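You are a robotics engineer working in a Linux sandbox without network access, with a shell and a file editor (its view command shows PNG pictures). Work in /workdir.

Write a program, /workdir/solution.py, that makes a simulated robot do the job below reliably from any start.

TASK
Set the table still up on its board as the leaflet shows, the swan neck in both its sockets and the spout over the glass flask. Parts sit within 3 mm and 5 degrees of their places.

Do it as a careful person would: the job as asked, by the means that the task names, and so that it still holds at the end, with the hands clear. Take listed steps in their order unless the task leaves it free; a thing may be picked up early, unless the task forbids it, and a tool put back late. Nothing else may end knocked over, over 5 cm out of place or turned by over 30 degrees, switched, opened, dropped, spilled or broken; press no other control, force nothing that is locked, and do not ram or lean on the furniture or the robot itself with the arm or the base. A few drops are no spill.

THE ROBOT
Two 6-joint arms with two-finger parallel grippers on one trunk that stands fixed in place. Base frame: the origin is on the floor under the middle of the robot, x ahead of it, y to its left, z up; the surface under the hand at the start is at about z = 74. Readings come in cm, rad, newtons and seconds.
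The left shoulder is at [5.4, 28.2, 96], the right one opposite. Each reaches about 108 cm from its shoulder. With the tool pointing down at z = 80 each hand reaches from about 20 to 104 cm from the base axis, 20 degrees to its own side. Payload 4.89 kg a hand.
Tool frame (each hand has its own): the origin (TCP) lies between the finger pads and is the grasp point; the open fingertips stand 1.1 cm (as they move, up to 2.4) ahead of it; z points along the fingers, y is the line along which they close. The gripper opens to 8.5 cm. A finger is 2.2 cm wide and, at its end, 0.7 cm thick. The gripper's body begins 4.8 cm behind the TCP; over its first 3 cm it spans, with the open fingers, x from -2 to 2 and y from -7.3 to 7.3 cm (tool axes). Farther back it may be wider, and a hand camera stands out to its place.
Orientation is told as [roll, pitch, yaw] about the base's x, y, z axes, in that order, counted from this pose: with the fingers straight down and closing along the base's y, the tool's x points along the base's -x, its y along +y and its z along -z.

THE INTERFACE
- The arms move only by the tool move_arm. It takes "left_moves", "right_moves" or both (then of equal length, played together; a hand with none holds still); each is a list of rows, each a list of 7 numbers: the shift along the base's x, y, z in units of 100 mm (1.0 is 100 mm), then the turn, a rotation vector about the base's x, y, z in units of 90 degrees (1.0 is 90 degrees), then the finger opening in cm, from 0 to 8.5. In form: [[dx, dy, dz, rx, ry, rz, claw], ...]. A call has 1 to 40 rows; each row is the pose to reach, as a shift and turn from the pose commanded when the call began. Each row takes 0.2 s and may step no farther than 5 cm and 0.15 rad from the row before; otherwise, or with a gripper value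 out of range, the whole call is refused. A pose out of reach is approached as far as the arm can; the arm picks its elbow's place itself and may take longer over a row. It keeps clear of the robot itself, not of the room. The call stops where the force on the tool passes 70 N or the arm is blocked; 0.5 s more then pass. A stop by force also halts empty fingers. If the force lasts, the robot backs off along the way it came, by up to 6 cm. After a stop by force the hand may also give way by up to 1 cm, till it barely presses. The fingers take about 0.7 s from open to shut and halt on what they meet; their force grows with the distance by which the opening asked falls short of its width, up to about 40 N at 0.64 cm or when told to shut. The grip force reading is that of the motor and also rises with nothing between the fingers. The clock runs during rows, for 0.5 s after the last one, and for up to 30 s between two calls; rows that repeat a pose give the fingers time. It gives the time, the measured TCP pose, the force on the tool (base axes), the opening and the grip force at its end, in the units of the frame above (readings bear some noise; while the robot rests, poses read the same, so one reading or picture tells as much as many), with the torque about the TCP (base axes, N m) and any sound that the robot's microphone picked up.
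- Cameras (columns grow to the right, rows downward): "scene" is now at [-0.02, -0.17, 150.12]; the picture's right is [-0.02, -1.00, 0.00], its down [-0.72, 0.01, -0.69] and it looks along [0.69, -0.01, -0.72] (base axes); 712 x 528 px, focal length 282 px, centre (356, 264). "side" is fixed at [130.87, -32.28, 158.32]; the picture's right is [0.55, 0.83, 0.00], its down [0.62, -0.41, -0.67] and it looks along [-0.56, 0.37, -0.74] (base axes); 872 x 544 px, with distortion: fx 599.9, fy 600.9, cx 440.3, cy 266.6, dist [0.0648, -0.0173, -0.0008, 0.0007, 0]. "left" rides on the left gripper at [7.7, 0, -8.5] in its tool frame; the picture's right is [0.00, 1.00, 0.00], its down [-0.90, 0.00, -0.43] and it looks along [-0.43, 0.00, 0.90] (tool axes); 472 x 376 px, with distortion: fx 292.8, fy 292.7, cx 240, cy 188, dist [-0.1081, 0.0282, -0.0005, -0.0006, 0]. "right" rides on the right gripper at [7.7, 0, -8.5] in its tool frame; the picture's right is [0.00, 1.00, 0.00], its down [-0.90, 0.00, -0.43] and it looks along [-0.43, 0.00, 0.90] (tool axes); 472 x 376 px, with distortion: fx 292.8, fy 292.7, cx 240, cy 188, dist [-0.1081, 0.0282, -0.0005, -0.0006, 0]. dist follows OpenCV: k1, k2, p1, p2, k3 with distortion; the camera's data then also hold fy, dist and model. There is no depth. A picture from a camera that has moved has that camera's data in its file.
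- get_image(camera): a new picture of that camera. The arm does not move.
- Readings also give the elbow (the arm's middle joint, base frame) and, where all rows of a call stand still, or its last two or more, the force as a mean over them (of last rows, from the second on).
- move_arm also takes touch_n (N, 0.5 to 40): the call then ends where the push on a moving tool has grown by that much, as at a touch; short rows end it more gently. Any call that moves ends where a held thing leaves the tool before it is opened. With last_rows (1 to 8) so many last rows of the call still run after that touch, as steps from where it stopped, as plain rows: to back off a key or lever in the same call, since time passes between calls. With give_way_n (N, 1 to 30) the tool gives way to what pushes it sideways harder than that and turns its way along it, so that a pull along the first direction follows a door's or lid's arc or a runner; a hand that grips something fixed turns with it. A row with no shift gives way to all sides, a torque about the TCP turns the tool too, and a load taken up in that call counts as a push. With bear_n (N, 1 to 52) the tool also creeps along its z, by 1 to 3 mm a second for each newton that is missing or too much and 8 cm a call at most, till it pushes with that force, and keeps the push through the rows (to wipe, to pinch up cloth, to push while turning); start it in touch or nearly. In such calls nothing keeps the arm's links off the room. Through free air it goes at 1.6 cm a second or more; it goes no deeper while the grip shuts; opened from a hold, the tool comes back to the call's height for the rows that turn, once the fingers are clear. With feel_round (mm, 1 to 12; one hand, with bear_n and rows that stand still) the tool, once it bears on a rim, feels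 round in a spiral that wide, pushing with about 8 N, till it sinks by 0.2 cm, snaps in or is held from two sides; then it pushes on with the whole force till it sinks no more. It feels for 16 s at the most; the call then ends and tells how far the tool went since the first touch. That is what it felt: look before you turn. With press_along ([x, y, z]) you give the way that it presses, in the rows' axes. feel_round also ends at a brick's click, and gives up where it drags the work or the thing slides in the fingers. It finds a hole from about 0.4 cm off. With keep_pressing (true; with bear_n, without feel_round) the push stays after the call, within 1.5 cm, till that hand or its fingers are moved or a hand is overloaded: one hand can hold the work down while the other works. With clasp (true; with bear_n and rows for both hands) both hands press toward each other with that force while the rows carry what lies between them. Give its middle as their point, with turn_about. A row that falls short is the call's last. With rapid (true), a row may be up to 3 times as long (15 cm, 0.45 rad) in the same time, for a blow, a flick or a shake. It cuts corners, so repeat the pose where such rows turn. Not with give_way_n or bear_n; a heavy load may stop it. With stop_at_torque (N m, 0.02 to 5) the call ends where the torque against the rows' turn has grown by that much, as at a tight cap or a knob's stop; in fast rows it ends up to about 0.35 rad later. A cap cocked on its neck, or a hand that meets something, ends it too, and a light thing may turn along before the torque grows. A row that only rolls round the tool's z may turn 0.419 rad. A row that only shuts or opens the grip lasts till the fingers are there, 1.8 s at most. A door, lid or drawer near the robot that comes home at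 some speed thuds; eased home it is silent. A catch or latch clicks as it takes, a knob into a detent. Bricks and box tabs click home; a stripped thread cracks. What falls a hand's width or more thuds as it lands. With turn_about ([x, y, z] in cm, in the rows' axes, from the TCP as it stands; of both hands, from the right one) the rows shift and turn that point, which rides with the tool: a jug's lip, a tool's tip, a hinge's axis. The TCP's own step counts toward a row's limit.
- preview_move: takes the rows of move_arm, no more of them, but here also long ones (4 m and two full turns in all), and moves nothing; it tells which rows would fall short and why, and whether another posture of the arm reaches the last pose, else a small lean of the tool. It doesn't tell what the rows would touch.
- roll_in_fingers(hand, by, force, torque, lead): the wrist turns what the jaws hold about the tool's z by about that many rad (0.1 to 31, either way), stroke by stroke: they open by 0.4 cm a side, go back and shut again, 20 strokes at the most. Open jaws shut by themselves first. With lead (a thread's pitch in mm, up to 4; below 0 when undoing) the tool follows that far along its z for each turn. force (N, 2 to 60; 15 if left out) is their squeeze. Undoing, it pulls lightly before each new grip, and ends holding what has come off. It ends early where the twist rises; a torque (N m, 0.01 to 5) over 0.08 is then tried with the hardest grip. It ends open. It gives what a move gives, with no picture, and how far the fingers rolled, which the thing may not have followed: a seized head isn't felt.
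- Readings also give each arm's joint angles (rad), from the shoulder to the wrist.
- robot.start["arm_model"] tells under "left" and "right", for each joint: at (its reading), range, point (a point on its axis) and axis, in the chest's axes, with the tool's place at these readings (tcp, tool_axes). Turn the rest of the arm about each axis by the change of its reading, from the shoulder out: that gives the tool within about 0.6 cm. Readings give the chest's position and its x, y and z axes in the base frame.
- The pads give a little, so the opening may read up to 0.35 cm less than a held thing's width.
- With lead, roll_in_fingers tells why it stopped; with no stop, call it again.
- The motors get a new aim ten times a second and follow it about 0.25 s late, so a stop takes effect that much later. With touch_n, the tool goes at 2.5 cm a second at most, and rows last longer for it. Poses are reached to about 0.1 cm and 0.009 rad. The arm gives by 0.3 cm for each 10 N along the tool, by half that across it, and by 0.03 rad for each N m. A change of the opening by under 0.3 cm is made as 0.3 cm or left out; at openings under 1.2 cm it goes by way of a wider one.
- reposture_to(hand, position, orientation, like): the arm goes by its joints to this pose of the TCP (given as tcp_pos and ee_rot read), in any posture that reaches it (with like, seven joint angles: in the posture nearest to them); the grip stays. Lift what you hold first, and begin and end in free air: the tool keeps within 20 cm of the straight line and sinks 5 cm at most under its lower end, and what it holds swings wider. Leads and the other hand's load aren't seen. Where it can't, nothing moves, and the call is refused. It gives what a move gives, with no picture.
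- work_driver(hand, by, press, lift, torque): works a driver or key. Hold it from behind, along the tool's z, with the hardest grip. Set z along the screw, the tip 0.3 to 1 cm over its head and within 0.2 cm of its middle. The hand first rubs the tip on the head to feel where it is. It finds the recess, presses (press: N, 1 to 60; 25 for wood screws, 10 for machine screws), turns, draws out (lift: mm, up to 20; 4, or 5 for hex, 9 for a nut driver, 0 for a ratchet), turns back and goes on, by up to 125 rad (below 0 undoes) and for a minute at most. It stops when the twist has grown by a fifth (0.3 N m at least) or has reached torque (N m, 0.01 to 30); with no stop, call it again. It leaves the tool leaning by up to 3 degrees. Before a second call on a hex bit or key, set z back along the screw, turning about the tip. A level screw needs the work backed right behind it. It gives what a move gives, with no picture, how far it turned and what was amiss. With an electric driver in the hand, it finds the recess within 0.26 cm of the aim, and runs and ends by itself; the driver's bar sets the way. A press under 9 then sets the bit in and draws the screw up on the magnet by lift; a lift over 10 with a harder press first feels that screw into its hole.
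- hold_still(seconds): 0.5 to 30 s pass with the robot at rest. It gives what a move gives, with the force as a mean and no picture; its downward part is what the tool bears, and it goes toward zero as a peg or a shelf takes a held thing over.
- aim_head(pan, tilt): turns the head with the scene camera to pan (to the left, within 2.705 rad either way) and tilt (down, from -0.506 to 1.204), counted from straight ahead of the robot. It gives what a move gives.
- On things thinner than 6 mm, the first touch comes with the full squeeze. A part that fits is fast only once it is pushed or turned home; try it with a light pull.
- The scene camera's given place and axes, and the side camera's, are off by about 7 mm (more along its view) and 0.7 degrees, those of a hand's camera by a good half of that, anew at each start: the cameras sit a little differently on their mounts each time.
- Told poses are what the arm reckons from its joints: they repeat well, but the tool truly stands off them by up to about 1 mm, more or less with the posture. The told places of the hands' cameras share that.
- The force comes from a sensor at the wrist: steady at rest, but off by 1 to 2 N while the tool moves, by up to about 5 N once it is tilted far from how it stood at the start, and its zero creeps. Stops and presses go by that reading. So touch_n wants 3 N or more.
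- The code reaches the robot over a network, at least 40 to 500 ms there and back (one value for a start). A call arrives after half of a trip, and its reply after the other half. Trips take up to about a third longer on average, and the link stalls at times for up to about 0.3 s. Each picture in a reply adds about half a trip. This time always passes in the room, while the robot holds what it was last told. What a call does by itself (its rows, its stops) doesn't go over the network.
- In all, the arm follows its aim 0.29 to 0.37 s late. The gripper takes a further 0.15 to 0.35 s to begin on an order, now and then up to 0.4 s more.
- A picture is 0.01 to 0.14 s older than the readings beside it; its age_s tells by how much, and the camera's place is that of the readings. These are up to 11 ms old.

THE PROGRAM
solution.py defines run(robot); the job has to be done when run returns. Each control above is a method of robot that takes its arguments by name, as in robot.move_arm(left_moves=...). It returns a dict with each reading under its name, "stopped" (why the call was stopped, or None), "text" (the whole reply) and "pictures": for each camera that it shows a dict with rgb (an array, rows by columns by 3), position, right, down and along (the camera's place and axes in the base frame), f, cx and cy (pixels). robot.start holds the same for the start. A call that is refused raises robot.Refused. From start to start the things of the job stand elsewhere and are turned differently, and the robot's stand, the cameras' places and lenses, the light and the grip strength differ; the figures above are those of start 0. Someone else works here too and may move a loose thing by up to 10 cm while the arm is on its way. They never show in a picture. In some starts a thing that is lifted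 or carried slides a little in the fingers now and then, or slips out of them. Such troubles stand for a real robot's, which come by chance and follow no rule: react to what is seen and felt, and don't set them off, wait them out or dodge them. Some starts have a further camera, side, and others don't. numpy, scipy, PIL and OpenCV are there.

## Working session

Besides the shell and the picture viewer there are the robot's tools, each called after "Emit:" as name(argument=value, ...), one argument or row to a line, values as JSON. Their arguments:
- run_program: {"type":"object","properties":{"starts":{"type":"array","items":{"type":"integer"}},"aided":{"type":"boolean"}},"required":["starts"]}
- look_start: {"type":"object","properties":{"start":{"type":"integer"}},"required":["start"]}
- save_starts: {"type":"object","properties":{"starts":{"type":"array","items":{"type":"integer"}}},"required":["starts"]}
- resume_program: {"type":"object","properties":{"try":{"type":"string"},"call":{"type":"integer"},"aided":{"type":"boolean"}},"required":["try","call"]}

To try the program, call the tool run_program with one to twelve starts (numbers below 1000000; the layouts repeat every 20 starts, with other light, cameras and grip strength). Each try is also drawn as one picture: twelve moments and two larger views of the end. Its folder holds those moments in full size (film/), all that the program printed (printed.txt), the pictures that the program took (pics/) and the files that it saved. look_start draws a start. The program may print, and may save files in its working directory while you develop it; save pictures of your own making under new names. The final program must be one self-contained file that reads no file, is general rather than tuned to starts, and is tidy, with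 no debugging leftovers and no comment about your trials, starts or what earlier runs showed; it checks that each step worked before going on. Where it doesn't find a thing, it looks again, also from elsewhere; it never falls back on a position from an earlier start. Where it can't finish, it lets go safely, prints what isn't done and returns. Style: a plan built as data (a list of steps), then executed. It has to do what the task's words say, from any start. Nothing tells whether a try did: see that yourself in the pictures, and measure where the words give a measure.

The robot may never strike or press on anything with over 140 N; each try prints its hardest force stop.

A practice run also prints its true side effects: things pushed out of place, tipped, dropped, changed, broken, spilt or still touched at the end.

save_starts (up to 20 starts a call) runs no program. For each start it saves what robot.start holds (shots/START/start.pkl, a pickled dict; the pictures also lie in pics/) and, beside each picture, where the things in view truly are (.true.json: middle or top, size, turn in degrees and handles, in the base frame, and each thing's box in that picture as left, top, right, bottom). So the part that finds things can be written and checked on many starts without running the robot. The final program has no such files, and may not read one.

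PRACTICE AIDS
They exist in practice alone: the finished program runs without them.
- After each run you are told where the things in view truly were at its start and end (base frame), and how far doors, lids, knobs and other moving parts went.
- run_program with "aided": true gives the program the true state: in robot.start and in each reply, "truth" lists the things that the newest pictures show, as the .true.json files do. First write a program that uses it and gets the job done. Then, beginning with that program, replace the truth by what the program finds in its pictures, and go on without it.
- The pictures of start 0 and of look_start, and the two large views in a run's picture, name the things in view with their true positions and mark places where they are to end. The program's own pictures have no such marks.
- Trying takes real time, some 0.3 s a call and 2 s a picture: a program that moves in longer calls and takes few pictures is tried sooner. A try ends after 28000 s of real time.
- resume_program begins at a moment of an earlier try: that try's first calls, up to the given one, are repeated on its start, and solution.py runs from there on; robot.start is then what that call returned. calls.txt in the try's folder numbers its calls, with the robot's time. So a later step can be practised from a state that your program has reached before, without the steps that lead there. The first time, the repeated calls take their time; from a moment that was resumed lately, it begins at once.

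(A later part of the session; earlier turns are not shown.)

```bash
cd /workdir && cat src/e_arm.py src/f_route.py
```

```text
# ---------------------------------------------------------------- arms

DOWNWARD = np.diag([-1.0, 1.0, -1.0, 1.0])
MOST_ROWS = 40
HAND_EYE = (7.7, 0, -8.5)
LINK_RADII = np.array([5.0, 5.0, 5.5, 5.0, 5.0, 5.5, 6.0, 8.0])
Posture = namedtuple("Posture", "stretch slack roll outward links")


class Trouble(Exception):
    """Something did not go as planned."""


def tool_pose(place, yaw=0.0, tilt=0.0):
    """The tool pointing down, tilted ahead (away from its camera) and then turned."""
    return pose(place, UP * yaw) @ pose(turn=(0, -tilt, 0)) @ DOWNWARD


def line(start, end, step=3.5, turn=0.11, spin=0.0, eased=True):
    """Poses on the way from start to end; spin tells which way round the vertical to go."""
    rest = turn_between(start, spun(-spin) @ end)
    shift = end[:3, 3] - start[:3, 3]
    size = max(np.linalg.norm(shift) / step, (abs(spin) + np.linalg.norm(rest)) / turn)
    rows = max(1, int(np.ceil(size)))
    speeds = np.r_[0.3, 0.65, np.ones(rows - 1), 0.65, 0.3] if eased and rows > 1 else np.ones(rows)
    way = []
    for share in np.cumsum(speeds) / speeds.sum():
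        tool = spun(share * spin) @ pose(turn=share * rest) @ start
        tool[:3, 3] = start[:3, 3] + share * shift
        way.append(tool)
    return way


class Arm:
    """One arm: what it can reach, what it last read, and the calls that move it."""

    def __init__(self, robot, hand):
        self.robot, self.hand, self.reading = robot, hand, robot.start
        model = robot.start["arm_model"][hand]
        point, axis = np.array(model["point"]), np.array(model["axis"])
        self.foot = point[0] + robot.start["chest position"]
        self.side = np.sign(point[0, 1])
        self.offset = (point[5] - point[0]) @ axis[1]
        self.upper, self.fore = (np.linalg.norm(np.cross(point[b] - point[a], axis[1])) for a, b in ((1, 3), (3, 4)))
        self.wrist = abs((point[6] - point[5]) @ axis[5])
        self.flange = abs((point[5] - model["tcp"]) @ axis[6])
        self.limits = np.array(model["range"])[[1, 3, 4, 6]]
        self.aim, self.claw, self.gripped = self.tool, 8.5, None

    @property
    def tool(self):
        turn = Rotation.from_euler("xyz", self.reading[f"{self.hand}_ee_rot"]).as_rotvec()
        return pose(self.reading[f"{self.hand}_tcp_pos"], turn) @ DOWNWARD

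    @property
    def across(self):
        """The turn about the vertical that lays the y axis along the line in which the fingers close."""
        return spun(np.arctan2(self.tool[1, 1], self.tool[0, 1]) - np.pi / 2)

    @property
    def opening(self):
        return self.reading[f"{self.hand}_grip_width"]

    @property
    def berth(self):
        return tool_pose((38, 62 * self.side, 112))

    @property
    def parked(self):
        return gap_xy(self.aim, self.berth) < 3

    @property
    def lost_hold(self):
        return self.gripped is not None and (self.opening < self.gripped - 0.6
                                             or "left the tool" in (self.reading["stopped"] or ""))

    def posture(self, tools):
        """For tool poses: cm left to full stretch, rad left to a joint's limit, and where the links lie."""
        ahead, along = -tools[..., :3, 0], tools[..., :3, 2]
        hub = tools[..., :3, 3] - self.flange * along - self.foot
        span = np.maximum(np.hypot(hub[..., 0], hub[..., 1]), abs(self.offset) + 1)
        heading = np.arctan2(hub[..., 1], hub[..., 0]) - np.arcsin(self.offset / span)
        outward = np.stack([np.cos(heading), np.sin(heading), 0 * heading], -1)
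        normal = np.cross(UP, outward)
        crank = unit(np.cross(along, normal))
        knuckle = hub - self.wrist * crank
        far, high = (knuckle * outward).sum(-1), knuckle[..., 2]
        length = np.hypot(far, high)
        bend = np.arccos(np.clip((length ** 2 - self.upper ** 2 - self.fore ** 2) / (2 * self.upper * self.fore), -1, 1))
        lift = np.arctan2(far, high) - np.arctan2(self.fore * np.sin(bend), self.upper + self.fore * np.cos(bend))
        pitch = lift + bend + np.arctan2(crank[..., 2], (crank * outward).sum(-1))
        roll = np.arctan2((np.cross(ahead, crank) * along).sum(-1), (ahead * crank).sum(-1))
        joints = np.stack([lift, bend, pitch, roll], -1)
        slack = np.minimum(joints - self.limits[:, 0], self.limits[:, 1] - joints).min(-1)
        slack = np.minimum(slack, 0.8 - np.abs((along * normal).sum(-1)))
        elbow = self.upper * (np.sin(lift)[..., None] * outward + np.cos(lift)[..., None] * UP)
        forearm_end = knuckle - self.offset * normal
        links = [knuckle, (knuckle + forearm_end) / 2] + [forearm_end + share * (elbow - forearm_end)
                                                          for share in (0, 0.2, 0.4, 0.6, 0.8, 1)]
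        return Posture(self.upper + self.fore - length, slack, roll, outward, np.stack(links, -2) + self.foot)

    def body(self, tools, balls):
        """The centres and radii of balls that ride with the tool and of those that fill the arm's links."""
        centres = np.einsum("...ij,nj->...ni", tools[..., :3, :3], balls[:, :3]) + tools[..., None, :3, 3]
        return np.concatenate([centres, self.posture(tools).links], -2), np.r_[balls[:, 3], LINK_RADII]

    def drawn_in(self, tools, spare=0.9):
        """The same poses, those out of reach drawn toward the shoulder."""
        tools = np.array(tools)
        for _ in range(4):
            posture = self.posture(tools)
            tools[..., :3, 3] -= posture.outward * np.maximum(spare - posture.stretch, 0)[..., None]
        return tools

    def spin_between(self, start, end):
        """The turn about the vertical from start to end that the last joint can follow."""
        posture = self.posture(np.array([start, end]))
        headings = np.arctan2(posture.outward[:, 1], posture.outward[:, 0])
        rough = np.diff(posture.roll + headings)[0]
        twist = Rotation.from_rotvec(turn_between(start, end)).as_quat()
        return rough + wrapped(2 * np.arctan2(twist[2], twist[3]) - rough)

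    def follow(self, way, claw=None, **options):
        """Plays the poses. Tells whether the tool got to the last one without a stop."""
        self.claw = self.claw if claw is None else float(np.clip(claw, 0, 8.5))
        for first in range(0, len(way), MOST_ROWS):
            batch = way[first:first + MOST_ROWS]
            rows = [[*((tool[:3, 3] - self.aim[:3, 3]) / 10).tolist(),
                     *(turn_between(self.aim, tool) / (np.pi / 2)).tolist(), self.claw] for tool in batch]
            self.reading = self.robot.move_arm(**{f"{self.hand}_moves": rows}, **options)
            arrived = (not self.reading["stopped"] and np.linalg.norm((self.tool - batch[-1])[:3, 3]) < 0.6
                       and np.linalg.norm(turn_between(batch[-1], self.tool)) < 0.04)
            self.aim = between(batch[-1], self.tool, 0.3 if arrived and "bear_n" not in options else 1)
            if self.lost_hold:
                raise Trouble("it slipped out of the fingers")
            if not arrived:
                return False
        return True

    def go(self, tool, claw=None, step=3.5, **options):
        return self.follow(line(self.aim, tool, step, spin=self.spin_between(self.aim, tool)), claw, **options)

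    def arc_to(self, tool):
        """The way through free air to a pose, or as near to it as the arm reaches."""
        return self.drawn_in(line(self.aim, tool, 4.5, 0.13, self.spin_between(self.aim, tool)), 2)

    def swing(self, tool, claw=None):
        self.follow(self.arc_to(tool), claw)

    def rise_to(self, height, step=2.0):
        if height > self.aim[2, 3] + 0.3:
            self.follow(self.drawn_in(line(self.aim, raised(self.aim, height - self.aim[2, 3]), step)))

    def rest(self):
        self.reading = self.robot.hold_still(seconds=0.5)

    def set_claw(self, opening):
        self.follow([self.aim], opening)
        self.rest()


# ---------------------------------------------------------------- choosing grips and ways

TILTS = np.radians([0, 8, 15, 21, 27, 34, 41, -12, -22, -32])
STEEP_TILTS = np.radians([-90, -75, -60, -50, -40, -30, -15, 0, 15, 30, 40, 50, 60, 75])
OPEN_TO_TAKE, OPEN_TO_LEAVE = 2.2, 1.1
EMPTY_HEIGHT, CARRY_HEIGHT = 10.5, 3.0
ROOMY = 2.5
STRAIGHT = np.arange(0, 5, 1.5)[:, None] * UP

# An arm takes a thing with the tool at `take` and sets it down at `goal` with the tool at `leave`.
Move = namedtuple("Move", "cost arm take leave goal width")


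@lru_cache(maxsize=64)
def hand_balls(opening):
    """Balls (x, y, z, radius) in the tool frame that fill the fingers, the gripper and its camera."""
    balls = [(0, y, -6.9, 2.1) for y in (-1.3, 1.3)] + [(0, y, -8, 2.2) for y in (-4, 4)]
    balls += [(0, 0, z, 4.2) for z in (-11, -15, -19)] + [(0, 0, -24, 5.5), (4.5, 0, -10, 2.5), (8.2, 0, -9.7, 2.8)]
    for frame, (wide, long, thick), flare in finger_bars(opening):
        for share in np.linspace(0, 1, int(long / thick * 1.1) + 1):
            half = wide + share * (flare - wide) - thick + 0.05
            balls += [(*carry(frame, (x, (2 * share - 1) * (long - thick), 0)), thick + 0.05)
                      for x in np.linspace(-half, half, int(half / thick * 1.2) + 2)]
    return np.array(balls)


class Space:
    """The room that some things leave on the table, and how good tool poses are in it."""

    def __init__(self, things, table):
        self.tree, self.table = cKDTree(skin_of(things, fine=True)), table

    def clearance(self, arm, tools, balls):
        centres, radii = arm.body(tools, balls)
        gaps = np.minimum(self.table[1, 0] - centres[..., 0], centres[..., 2] - TABLE_Z + 0.3)
        for chosen, most in ((radii < 1, 3.1), (radii >= 1, 8.1)):
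            found = self.tree.query(centres[..., chosen, :], distance_upper_bound=most)[0]
            gaps[..., chosen] = np.minimum(gaps[..., chosen], found)
        return np.minimum((gaps - radii).min(-1), ROOMY)

    def risks(self, arm, ways, openings):
        """What the nearness of things says against each way, with the fingers at each of the openings."""
        gaps = np.min([self.clearance(arm, ways, hand_balls(opening)) for opening in openings], (0, 2))
        return np.where(gaps > 0.1, 3 * np.exp(-gaps / 0.6) + 4 * ramp(gaps, 0.35, 0.1), np.inf)

    def way(self, arm, end, load=()):
        """Up, across and down to the end pose, as low as keeps the hand and its load clear."""
        start, balls = arm.aim, np.concatenate([hand_balls(round(arm.opening, 1)), np.reshape(load, (-1, 4))])
        ends = np.array([start, end])
        bottoms = np.array([(carry(tool, balls[:, :3])[:, 2] - balls[:, 3]).min() for tool in ends])
        spin, near = arm.spin_between(start, end), np.linalg.norm((start - end)[:2, 3]) < 2.5
        near = near and np.linalg.norm(turn_between(start, end)) < 0.2
        needed = min(self.clearance(arm, ends, balls).min() - 0.2, ROOMY) if near else ROOMY
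        usual = TABLE_Z + (CARRY_HEIGHT if len(load) else EMPTY_HEIGHT)
        lowest, best = bottoms.max() if near else max(bottoms.min(), usual), None
        for level in np.arange(lowest, lowest + 25, 1.5):
            first, second = (raised(tool, max(level - bottom, 0)) for tool, bottom in zip(ends, bottoms))
            legs = [arm.drawn_in(line(a, b, step, spin=turn)) for a, b, step, turn in
                    ((start, first, 2, 0), (first, second, 3, spin), (second, end, 2, 0))]
            margin = self.clearance(arm, legs[1], balls).min() - needed
            margin = min(margin, 20 * (arm.posture(np.concatenate(legs)).slack.min() - 0.02))
            if best is None or margin > best[0]:
                best = margin, list(np.concatenate(legs))
            if margin >= 0:
                break
        return best[1] if best[0] > -1.5 else None


def toppled(frame):
    return lean_of(frame) > 0.7


@lru_cache
def holds_of(name, lying):
    """The ways to hold a thing: tool poses in its frame, the widths gripped, and what speaks against each."""
    skin, holds = cKDTree(skin_of({name: np.eye(4)}, fine=True)), []
    for grip, tilt in itertools.product(*((KINDS[name].lying, STEEP_TILTS) if lying else (KINDS[name].grips, TILTS))):
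        back = 0.9 * np.sin(tilt) if grip.depth < 1 and not lying else 0
        tool = grip.frame @ tool_pose((0, 0, 0), 0, tilt) @ pose((-back, 0, grip.depth - finger_tip(grip.width)))
        balls = hand_balls(grip.width + OPEN_TO_LEAVE)
        gap = (skin.query(carry(tool, balls[:, :3]))[0] - balls[:, 3]).min()
        if gap > 0.05:
            holds.append((tool, grip.width, grip.cost + tilt ** 2 * (5.2 if tilt < 0 else 4) + 3 * ramp(gap, 0.35, 0)))
    return [np.array(column) for column in zip(*holds)]


def strains(arm, ways):
    """What the arm's reach and joints say against each way."""
    posture = arm.posture(ways)
    stretch, slack = posture.stretch.min(-1), posture.slack.min(-1)
    strain = 2 * np.exp((1 - stretch) / 1.5) + np.exp(-slack / 0.2) + 0.05 * posture.roll[..., 0] ** 2
    level = np.abs(ways[..., 2, 1]).max(-1) < 0.65
    return np.where((stretch > 0.8) & (slack > 0.12) & level, strain, np.inf)


def viewpoint(helper, holder, space, frame):
    """The tool pose from which one hand best sees the side of the neck that the other holds, or None."""
    middle, (centres, radii) = carry(frame, SHAPES["neck"].middle), holder.body(holder.aim, hand_balls(1.0))
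    tools = np.array([tool_pose(middle, yaw, tilt) @ pose(-away * UP) for yaw in np.radians(range(-120, 121, 15))
                      for tilt in np.radians((25, 40, 55)) for away in (20, 27, 35, 45)])
    eyes = np.array([carry(tool, HAND_EYE) for tool in tools])
    rays = np.linspace(carry(frame, NECK_LINE[::3]), eyes[:, None], 25, axis=2)[:, :, 2:]
    hand = cKDTree(centres[radii > 2]).query(rays)[0] < 4
    hidden = (hand | (space.tree.query(rays, distance_upper_bound=1)[0] < 1)).any(2).mean(1)
    costs = (strains(helper, tools[:, None]) + (unit(eyes - middle) @ frame[:3, :3]) ** 2 @ (8, 0, 3) + 10 * hidden
             + np.linalg.norm(eyes - middle, axis=1) / 8)
    for tool in tools[np.argsort(costs)[:np.isfinite(costs).sum()]]:
        way = helper.arc_to(tool)
        own, own_radii = helper.body(way, hand_balls(8.5))
        gap = (np.linalg.norm(own[:, :, None] - centres, axis=-1) - own_radii[:, None] - radii).min()
        if gap > 12 and space.clearance(helper, way, hand_balls(8.5)).min() > 2.4 and helper.posture(way).slack.min() > 0.02:
            return tool
    return None


def best_move(arms, space, name, source, goal, lifts=STRAIGHT):
    """The arm and grip that bring a thing from source to goal most safely, or None."""
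    holds, widths, hold_costs = holds_of(name, toppled(source))
    ends = [np.stack([pose(lift) @ lookalikes(name, frame) @ holds[:, None] for lift in shifts], 2)
            for frame, shifts in ((source, STRAIGHT), (goal, lifts))]
    options = []
    for arm in arms:
        costs = np.stack([strains(arm, ways) for ways in ends], 1)
        options += [(hold_costs[hold] + costs[hold].min(1).sum(), arm, hold, costs[hold]) for hold in range(len(holds))]
    best = Move(np.inf, *[None] * 5)
    for bound, arm, hold, costs in sorted(options, key=lambda option: option[0]):
        if bound >= best.cost:
            break
        for cost, ways, more in zip(costs, ends, (OPEN_TO_TAKE, OPEN_TO_LEAVE)):
            reached = np.isfinite(cost)
            cost[reached] += space.risks(arm, ways[hold, reached], (widths[hold], min(widths[hold] + more, 8.5)))
        take, leave = (ways[hold, cost.argmin(), 0] for ways, cost in zip(ends, costs))
        move = Move(hold_costs[hold] + costs.min(1).sum(), arm, take, leave, leave @ inverse(holds[hold]), widths[hold])
        across = line(raised(take, 10), raised(leave, 10), spin=arm.spin_between(take, leave))
        if move.cost < best.cost and arm.posture(arm.drawn_in(across)).slack.min() > 0.02:
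            best = move
    return best if best.arm else None


def free_spots(table, things, name):
    """Roomy places on the table that both arms reach well, best first."""
    near, tree = table[0, 0], cKDTree(skin_of({k: v for k, v in things.items() if k != name})[:, :2])
    spots = np.stack(np.meshgrid(np.arange(near + 9, near + 45, 2), np.arange(-36, 37, 2.0)), -1).reshape(-1, 2)
    room = tree.query(spots)[0] - SHAPES[name].radius
    inside = ((spots > table[0] + 8) & (spots < table[1] - 8)).all(1)
    merit = np.minimum(room, 7) - 0.1 * np.hypot(spots[:, 0] - near - 15, spots[:, 1])
    chosen = []
    for spot in spots[inside & (room > 2)][np.argsort(-merit[inside & (room > 2)])]:
        if len(chosen) < 3 and all(np.linalg.norm(spot - other) > 10 for other in chosen):
            chosen.append(spot)
    return [pose((*spot, TABLE_Z)) for spot in chosen]


def places_aside(table, things, name):
    """Where a part can be stood: the neck on its rest, another on a free spot."""
    if name == "neck":
        return [raised(things["rest"], NECK_ON_REST)] if "rest" in things else []
    turns = np.radians(range(0, 360, 60) if KINDS[name].fold else [0])
    return [spot @ spun(turn) for spot in free_spots(table, things, name) for turn in turns]


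def next_move(arms, table, things, name, goal, lifts, may_roll=True):
    """The move to the goal, or the first on a safer way there with a new grip; and whether it is the last."""
    source, space = things[name], Space(without(things, name), table)
    direct = best_move(arms, space, name, source, goal, lifts)
    options = [(direct.cost + 20 * (toppled(source) and name != "neck"), direct, True)] if direct else []
    for aside in () if options and options[0][0] < 6 else places_aside(table, things, name):
        first = best_move(arms, space, name, source, aside)
        if second := first and best_move(arms, space, name, aside, goal, lifts):
            options.append((first.cost + second.cost + 2, first, False))
    if options:
        return min(options, key=lambda option: option[0])[1:]
    if may_roll and toppled(source):
        spots, turns = free_spots(table, things, name)[:1], np.radians(range(0, 360, 45))
        for stance, spot, turn in itertools.product(stances_of(name)[1:], spots, turns):
            first = best_move(arms, space, name, source, spot @ spun(turn) @ stance)
            if first and next_move(arms, table, {**things, name: first.goal}, name, goal, lifts, False)[0]:
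                return first, False
    return None, False
```

```bash
cd /workdir && cat src/a_geom.py src/b_shape.py src/c_things.py
```

```text
import itertools
from collections import Counter, namedtuple
from contextlib import suppress
from functools import cached_property, lru_cache

import cv2
import numpy as np
from scipy import ndimage
from scipy.interpolate import PchipInterpolator
from scipy.linalg import block_diag
from scipy.spatial import ConvexHull, cKDTree
from scipy.spatial.transform import Rotation

# Lengths are in cm, angles in rad. A pose is a 4 x 4 matrix.

TABLE_Z = 74.0
UP = np.array([0.0, 0.0, 1.0])
HANDS = ("left", "right")


def pose(place=(0, 0, 0), turn=(0, 0, 0)):
    frame = np.eye(4)
    frame[:3, :3] = Rotation.from_rotvec(turn).as_matrix()
    frame[:3, 3] = place
    return frame


def spun(angle):
    return pose(turn=UP * angle)


def raised(frame, height):
    return pose(UP * height) @ frame


def inverse(frame):
    back = np.eye(4)
    back[:3, :3] = frame[:3, :3].T
    back[:3, 3] = -frame[:3, :3].T @ frame[:3, 3]
    return back


def carry(frame, points):
    return np.asarray(points, float) @ frame[:3, :3].T + frame[:3, 3]


def unit(vectors):
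    return vectors / np.maximum(np.linalg.norm(vectors, axis=-1, keepdims=True), 1e-9)


def turn_between(first, second):
    return Rotation.from_matrix(second[:3, :3] @ first[:3, :3].T).as_rotvec()


def between(first, second, share):
    frame = pose(turn=share * turn_between(first, second)) @ first
    frame[:3, 3] = first[:3, 3] + share * (second - first)[:3, 3]
    return frame


def yaw_of(frame):
    return np.arctan2(frame[1, 0], frame[0, 0])


def lean_of(frame):
    return np.arccos(np.clip(frame[2, 2], -1, 1))


def set_upright(frame, height):
    return pose((*frame[:2, 3], height), UP * yaw_of(frame))


def wrapped(angle, period=2 * np.pi):
    return (angle + period / 2) % period - period / 2


def gap_xy(first, second):
    return np.linalg.norm(first[:2, 3] - second[:2, 3])


# ---------------------------------------------------------------- shapes

GRAIN = 0.16
SECTION_CELL = 0.02
TABLE, METAL, IRON, WOOD, GLASS, PAPER, UNSEEN = range(7)


def count(length, least=2):
    return max(least, int(length / GRAIN + 1.63))


def spline(knots, least):
    """Evenly spaced points on a smooth curve through the knots, and its directions there."""
    knots = np.array(knots, float)
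    way = np.r_[0, np.cumsum(np.linalg.norm(np.diff(knots, axis=0), axis=1))]
    curve, marks = PchipInterpolator(way, knots), np.linspace(0, way[-1], count(way[-1], least))
    return curve(marks), unit(curve(marks, 1))


def bent(corners, radius):
    """A path through the corners with its bends rounded."""
    corners = np.array(corners, float)
    path = [corners[0]]
    for before, corner, after in zip(corners, corners[1:], corners[2:]):
        start, end = corner + unit(before - corner) * radius, corner + unit(after - corner) * radius
        path.append((path[-1] + start) / 2)
        path += [(1 - t) ** 2 * start + 2 * t * (1 - t) * corner + t * t * end for t in np.linspace(0, 1, 7)]
    return path + [(path[-1] + corners[-1]) / 2, corners[-1]]


def thinned(points, cell):
    """Indices of one point in each cell of a grid."""
    cells = np.floor(points / cell).astype(np.int64)
    return np.unique(cells @ 4099 ** np.arange(points.shape[1]), return_index=True)[1]


def ray_spans(points, eye, low, high):
    """Where the rays from points to eye enter and leave a box."""
    ways = unit(eye - points) + 1e-12
    a, b = (low - points) / ways, (high - points) / ways
    near = np.maximum(np.minimum(a, b).max(1), 0)
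    far = np.minimum(np.maximum(a, b).min(1), np.linalg.norm(eye - points, axis=1))
    return near, far


class Shape:
    """A rigid thing: points on its skin, its sharp edges, and solids that block the view."""

    def __init__(self):
        self.patches, self.solids = [], []
        self.creases = [(*np.zeros((3, 0, 3)), np.zeros(0, int))]

    def patch(self, points, normals, stuff):
        self.patches.append((points, np.broadcast_to(normals, points.shape), stuff))

    def crease(self, points, along, away, stuff):
        self.creases.append((points, 0 * points + along, 0 * points + away, np.full(len(points), stuff)))

    def lathe(self, stuff, *runs, at=(0, 0, 0)):
        """Turns a profile about z. Its runs of (r, z) go anticlockwise and meet at sharp edges."""
        curves = [spline(run, 3 * len(run) - 4) for run in runs]
        profile = np.concatenate([line for line, _ in curves])
        (reach, top), bottom = profile.max(0), profile[:, 1].min()
        angles = np.linspace(0, 2 * np.pi, count(2 * np.pi * reach, 33))
        out = np.stack([np.cos(angles), np.sin(angles), 0 * angles], -1)
        corners = {}
        for run, (line, ahead) in zip(runs, curves):
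            normal = ahead[:, ::-1] * [1, -1]
            self.patch(at + line[:, None, :1] * out + line[:, None, 1:] * UP,
                       normal[:, None, :1] * out + normal[:, None, 1:] * UP, stuff)
            for end in (0, -1):
                corners.setdefault(tuple(run[end]), []).append(normal[end])
        for (r, z), normals in corners.items():
            if r > 0 and len(normals) > 1 and normals[0] @ normals[1] < 0.9:
                away = unit(normals[0] + normals[1])
                self.crease(at + r * out + z * UP, np.cross(UP, out), away[0] * out + away[1] * UP, stuff)
        cells = np.round((profile - [0, bottom]) / SECTION_CELL).astype(np.int32)
        section = cv2.fillPoly(np.zeros(cells.max(0)[::-1] + 2, np.uint8), [cells], 1)

        def inside(spots):
            local = spots - at
            radii = np.minimum(np.hypot(local[..., 0], local[..., 1]) / SECTION_CELL + 0.5, section.shape[1] - 1)
            return section[((local[..., 2] - bottom) / SECTION_CELL).astype(int), radii.astype(int)] > 0

        if stuff not in (GLASS, UNSEEN):
            self.solids.append((np.add(at, (-reach, -reach, bottom)), np.add(at, (reach, reach, top)), inside))
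        return self

    def faceted(self, stuff, *corners, at=(0, 0, 0)):
        return self.lathe(stuff, *zip(corners, corners[1:]), at=at)

    def hoop(self, stuff, radius, thickness, at):
        angles = np.linspace(-np.pi / 2, 1.5 * np.pi - 0.01, 13)
        return self.lathe(stuff, np.c_[radius + thickness * np.cos(angles), thickness * np.sin(angles)], at=at)

    def tube(self, stuff, radius, path, side=(0, 1, 0)):
        """A round bar along a flat path; side is the normal of the path's plane."""
        line, ahead = spline(path, 2 * len(path))
        angles = np.linspace(0, 2 * np.pi, 25)[:, None]
        normals = np.cos(angles) * np.cross(ahead, side)[:, None] + np.sin(angles) * side
        self.patch(line[:, None] + radius * normals, normals, stuff)
        tree = cKDTree(line)
        self.solids.append((line.min(0) - radius, line.max(0) + radius,
                            lambda spots: tree.query(spots, distance_upper_bound=radius)[0] < radius))
        return self

    def block(self, stuff, low, high):
        ends, axes = np.array([low, high], float), np.eye(3)
        marks = [np.linspace(a, b, count((b - a) * 0.6))[:, None] for a, b in zip(low, high)]
        for (i, j, k), a in itertools.product(((0, 1, 2), (1, 2, 0), (2, 0, 1)), (0, 1)):
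            face = (marks[j] * axes[j])[:, None] + marks[k] * axes[k] + ends[a, i] * axes[i]
            self.patch(face, (2 * a - 1) * axes[i], stuff)
            for b in (0, 1):
                line = marks[k] * axes[k] + ends[a, i] * axes[i] + ends[b, j] * axes[j]
                away = unit((2 * a - 1) * axes[i] + (2 * b - 1) * axes[j])
                self.crease(line, axes[k], away, stuff)
        self.solids.append((ends[0], ends[1], None))
        return self

    def done(self):
        pairs, first = [], 0
        for points, _, _ in self.patches:
            index = first + np.arange(points[..., 0].size).reshape(points.shape[:2])
            first += index.size
            pairs += [np.c_[index[1:].ravel(), index[:-1].ravel()], np.c_[index[:, 1:].ravel(), index[:, :-1].ravel()]]
        self.pairs = np.concatenate(pairs)
        self.points = np.concatenate([points.reshape(-1, 3) for points, _, _ in self.patches])
        self.normals = np.concatenate([normals.reshape(-1, 3) for _, normals, _ in self.patches])
        self.stuff = np.concatenate([np.full(points[..., 0].size, stuff) for points, _, stuff in self.patches])
        self.sharp = [np.concatenate(column) for column in zip(*self.creases)]
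        self.middle = (self.points.min(0) + self.points.max(0)) / 2
        self.radius = np.linalg.norm(self.points - self.middle, axis=1).max()
        self.fine = thinned(self.points, 0.22)
        self.sparse = thinned(np.c_[self.points, self.normals * 0.3], 0.45)
        few = self.points[self.sparse]
        self.weights = 1 / cKDTree(few).query_ball_point(few, 2.0, return_length=True)
        return self

    def edges(self, eye):
        """Points on the outline and sharp edges as seen from eye, with their directions, outward sides and stuffs."""
        facing = np.einsum("ij,ij->i", self.normals, eye - self.points)
        a, b = self.pairs[(facing[self.pairs[:, 0]] > 0) != (facing[self.pairs[:, 1]] > 0)].T
        share = (facing[a] / (facing[a] - facing[b]))[:, None]
        points = self.points[a] + share * (self.points[b] - self.points[a])
        normals = unit(self.normals[a] + share * (self.normals[b] - self.normals[a]))
        smooth = points, unit(np.cross(normals, eye - points)), normals, self.stuff[a]
        return [np.concatenate(pair) for pair in zip(smooth, self.sharp)]

    def hides(self, points, eye):
        hidden = np.zeros(len(points), bool)
        for low, high, inside in self.solids:
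            near, far = ray_spans(points, eye, low, high)
            passing = np.flatnonzero((far > near) & ~hidden)
            if inside is None:
                hidden[passing] = True
            elif len(passing):
                way = np.minimum(near[passing, None] + np.arange(0, (far - near)[passing].max(), 0.1), far[passing, None])
                spots = points[passing, None] + way[..., None] * unit(eye - points[passing])[:, None]
                hidden[passing] = inside(spots).any(1)
        return hidden




# ---------------------------------------------------------------- the things of the job

LEGS = [(4.5 * np.cos(a), 4.5 * np.sin(a), 0) for a in np.radians([90, 210, 330])]
NECK_ENDS = ((-6.5, 0, 4.7), (6.5, 0, 0))
NECK_RUN = ((-6.49, 0, 9.25), (6.49, 0, 5.13))
NECK_LINE = spline(bent([NECK_ENDS[0], *NECK_RUN, NECK_ENDS[1]], 1.56), 2)[0][::5]
NECK_ON_REST, BOARD_TOP = 1.4, 1.56


def burner_shape():
    return Shape().faceted(METAL, (0, 0), (2.21, 0), (2.21, 1.87), (1.5, 2.46), (0.61, 2.55), (0.61, 2.98),
                           (0.37, 2.98), (0.37, 3.4), (0, 3.4))


def legs_shape():
    shape = Shape()
    for leg in LEGS:
        shape.faceted(IRON, (0, 0), (0.26, 0), (0.26, 3.48), at=leg)
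    return shape


def trivet_shape():
    return legs_shape().faceted(IRON, (4.01, 3.48), (4.96, 3.48), (4.96, 4.41), (4.01, 4.29), (4.01, 3.48))


def boiler_shape():
    return Shape().lathe(
        METAL, [(0, 0), (3.3, 0)],
        [(3.3, 0), (4.33, 0.5), (4.72, 1.1), (5.01, 2), (4.95, 2.9), (4.65, 3.7), (4.11, 4.5), (2.91, 5.48)],
        [(2.91, 5.48), (2.91, 7)], [(2.91, 7), (2.63, 7)], [(2.63, 7), (2.63, 5.4)],
        [(2.63, 5.4), (2.16, 5.4), (2.26, 5), (4.5, 2.5), (3, 0.3), (0, 0.3)])


def sieve_shape():
    return Shape().lathe(METAL, [(0, 0), (2.4, 0), (2.5, 0.18), (2.4, 0.37), (0.23, 0.37)],
                         [(0.23, 0.37), (0.23, 1.8)], [(0.23, 1.8), (0.66, 2.19)], [(0.66, 2.19), (0.66, 3.29)],
                         [(0.66, 3.29), (0, 3.5)])


def column_shape():
    return Shape().faceted(METAL, (2.2, 0), (2.43, 0), (2.43, 1.08), (2.9, 1.08), (2.9, 5), (2.58, 5),
                           (2.58, 1.35), (2.2, 1.35), (2.2, 0))


def dome_shape():
    shape = Shape().lathe(
        METAL, [(0, 0), (2.46, 0)], [(2.46, 0), (2.46, 1)],
        [(2.46, 1), (2.91, 1.2), (3.38, 1.8), (3.43, 2.4), (3.09, 3), (2.57, 3.6), (1.09, 4.26), (0, 4.26)])
    return shape.faceted(METAL, (1.14, 4.26), (1.09, 4.26), (1.11, 5.77), (0.77, 5.78), (0.61, 5.56), (0.61, 4.2))


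def flask_shape():
    shape = Shape().faceted(GLASS, (0, 0), (1.95, 0), (1.99, 2.32), (1.18, 4.09))
    return shape.faceted(UNSEEN, (1.18, 4.09), (1.21, 4.09), (1.21, 4.69), (1.18, 4.69), (1.18, 4.1))


def spout_shape():
    return Shape().tube(METAL, 0.36, bent([(2.8, 0, 1.49), (5.94, 0, 1.27), (5.94, 0, 0.4)], 0.3))


def cooler_shape():
    shape = spout_shape().faceted(METAL, (0, 0), (2.87, 0), (2.87, 7.7), (2.53, 7.7), (2.53, 0.3), (0, 0.3))
    return shape.faceted(METAL, (1.05, 6.5), (1.05, 8.94), (0.77, 8.94), (0.61, 8.71), (0.61, 6.5))


def neck_shape():
    high, low = (np.add(end, 1.5 * UP) for end in NECK_ENDS)
    shape = Shape().tube(METAL, 0.49, bent([high, *NECK_RUN, low], 1.56))
    for end in NECK_ENDS:
        shape.faceted(METAL, (0, 0), (0.45, 0), (0.45, 1.2), (0.9, 1.2), (0.9, 1.44), (0.49, 1.75), (0, 1.75), at=end)
    return shape


def rest_shape():
    shape = Shape().block(WOOD, (-8.7, -2.8, 0), (8.7, 2.8, 1.03))
    for x, top in ((-6.5, 7.2), (6.5, 2.46)):
        shape.faceted(WOOD, (0, 1.03), (1.36, 1.03), (1.36, top), (0, top), at=(x, 0, 0))
    return shape


def board_shape():
    shape = Shape().block(WOOD, (-14.5, -6.5, 0), (14.5, 6.5, 1.56))
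    shape.hoop(METAL, 2.41, 0.18, (-8, 0, 1.82)).hoop(METAL, 2.23, 0.18, (11, 0, 1.82))
    for leg in LEGS:
        shape.lathe(METAL, [(0.34, 1.56), (0.8, 1.56)], [(0.8, 1.56), (0.8, 2.35)],
                    [(0.8, 2.35), (0.54, 2.35), (0.34, 2.15), (0.34, 1.57)], at=np.add(leg, (-8, 0, 0)))
    shape.faceted(WOOD, (0, 1.56), (2.61, 1.56), (2.61, 2.25), (1.44, 3.04), (1.44, 6.3), (3.28, 7.1), (3.28, 7.75),
                  (0, 7.75), at=(5, 0, 0))
    shape.faceted(METAL, (3.28, 7.75), (3.28, 8.18), (2.95, 8.18), (2.95, 7.75), (2.92, 7.75), at=(5, 0, 0))
    for side in (-1, 1):
        tine = [(8.7, side * 0.68, 7.3), (8.7, side * 0.68, 9.45), (8.7, side * 1.03, 10.2)]
        shape.tube(METAL, 0.13, bent(tine, 0.2), (1, 0, 0))
    return shape


def leaflet_shape():
    """The sheet leans back from its foot line, with bare table before it and its stand behind it."""
    foot, slope = np.array([0, -9.65, 0]), np.array([0, 0.454, 0.891])
    across, up = np.linspace(-21, 21, 43)[:, None, None] * [1, 0, 0], np.linspace(0, 29.7, 31)[:, None]
    shape = Shape()
    shape.patch(foot + across + up * slope, np.cross([1, 0, 0], slope), PAPER)
    for side in (-1, 1):
        shape.crease(foot + [21 * side, 0, 0] + up * slope, slope, (side, 0, 0), PAPER)
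        shape.crease(foot + across[:, 0] + up[-1] * slope * (side > 0), (1, 0, 0), side * slope, PAPER)
    shape.patch(foot + across - up[1:11] * [0, 0.4, 0], UP, TABLE)
    for share in np.linspace(0.1, 0.8, 8):
        shape.patch(foot + 0.75 * across + up * slope * (1 - share) + [0, 19.3 * share, 0], UP, UNSEEN)
    return shape


# A grip closes along the y axis of its frame, on that frame's origin, with the fingertips `depth` beyond it.
Grip = namedtuple("Grip", "frame width depth cost")
# `fold` is how often a thing looks the same in a full turn (0: it is round). `lying` are its grips once it has toppled.
Kind = namedtuple("Kind", "build fold grips lying", defaults=((), ()))


def trivet_grips():
    return [Grip(spun(azimuth) @ pose((0, 4.5, 3.95)) @ spun(flip), 1.0, 1.7, 0)
            for azimuth in np.radians(range(0, 120, 15)) for flip in (0, np.pi)]


def flask_grips():
    return [Grip(pose((x, 0, 1.45)), 3.9, 0.9, abs(x)) for x in (0, -0.4, 0.4)] + [Grip(pose(UP * 4.4), 2.4, 0.5, 3)]


def cooler_grips(height, depth):
    """Those that let the hand's camera see the spout come first."""
    return [Grip(spun(azimuth) @ pose(UP * height), 5.7, depth, np.interp(np.cos(azimuth), (-0.1, 0.6), (0, 2)))
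            for azimuth in np.radians(range(0, 360, 15))]


def neck_grips():
    high, low = np.array(NECK_RUN)
    return [Grip(pose(high + share * (low - high)) @ spun(flip), 1.0, 1.5, 4 * abs(share - 0.47))
            for share in (0.47, 0.35, 0.6) for flip in (0, np.pi)]


def fallen_neck_grips():
    """By a leg it can be set upright; by its run it can only be laid elsewhere."""
    (high, low), quarters = np.array(NECK_RUN), (np.pi / 2, -np.pi / 2)
    slope = (0, np.arctan2((high - low)[2], (low - high)[0]), 0)
    legs = [Grip(pose(np.add(end, UP * 2.8)) @ spun(turn), 1.0, depth, 0.6 - depth)
            for end in NECK_ENDS for turn in quarters for depth in (0.5, 0.1, -0.2)]
    return legs + [Grip(pose(high + share * (low - high), slope) @ pose(turn=(side, 0, 0)) @ spun(flip), 1.0, 0.25, 1)
                   for share in (0.3, 0.5, 0.7) for side in quarters for flip in (0, np.pi)]


def centred(height, width, depth):
    return [Grip(pose(UP * height), width, depth, 0)]


KINDS = {
    "board": Kind(board_shape, 1),
    "leaflet": Kind(leaflet_shape, 1),
    "rest": Kind(rest_shape, 1),
    "spout": Kind(spout_shape, 1),
    "legs": Kind(legs_shape, 3),
    "burner": Kind(burner_shape, 0, centred(1.45, 4.4, 0.85), centred(1.3, 4.4, 0.8)),
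    "trivet": Kind(trivet_shape, 3, trivet_grips(), trivet_grips()),
    "boiler": Kind(boiler_shape, 0, centred(6.5, 5.8, 0.8), centred(6.4, 5.8, 0.8)),
    "sieve": Kind(sieve_shape, 0, centred(2.75, 1.3, 1.3), centred(2.75, 1.3, 0.6)),
    "column": Kind(column_shape, 0, centred(3.6, 5.8, 1.5), centred(2.9, 5.8, 1.2)),
    "dome": Kind(dome_shape, 0, centred(5.3, 2.2, 0.85), centred(2.3, 6.85, 1.0)),
    "flask": Kind(flask_shape, 0, flask_grips(), centred(1.5, 3.9, 0.8)),
    "cooler": Kind(cooler_shape, 1, cooler_grips(5.8, 1.6), cooler_grips(4.6, 1.0)),
    "neck": Kind(neck_shape, 1, neck_grips(), fallen_neck_grips()),
}
SHAPES = {name: kind.build().done() for name, kind in KINDS.items()}
# The small pieces that alone tell how an otherwise round part is turned.
MARKS = {"cooler": "spout", "trivet": "legs"}
```

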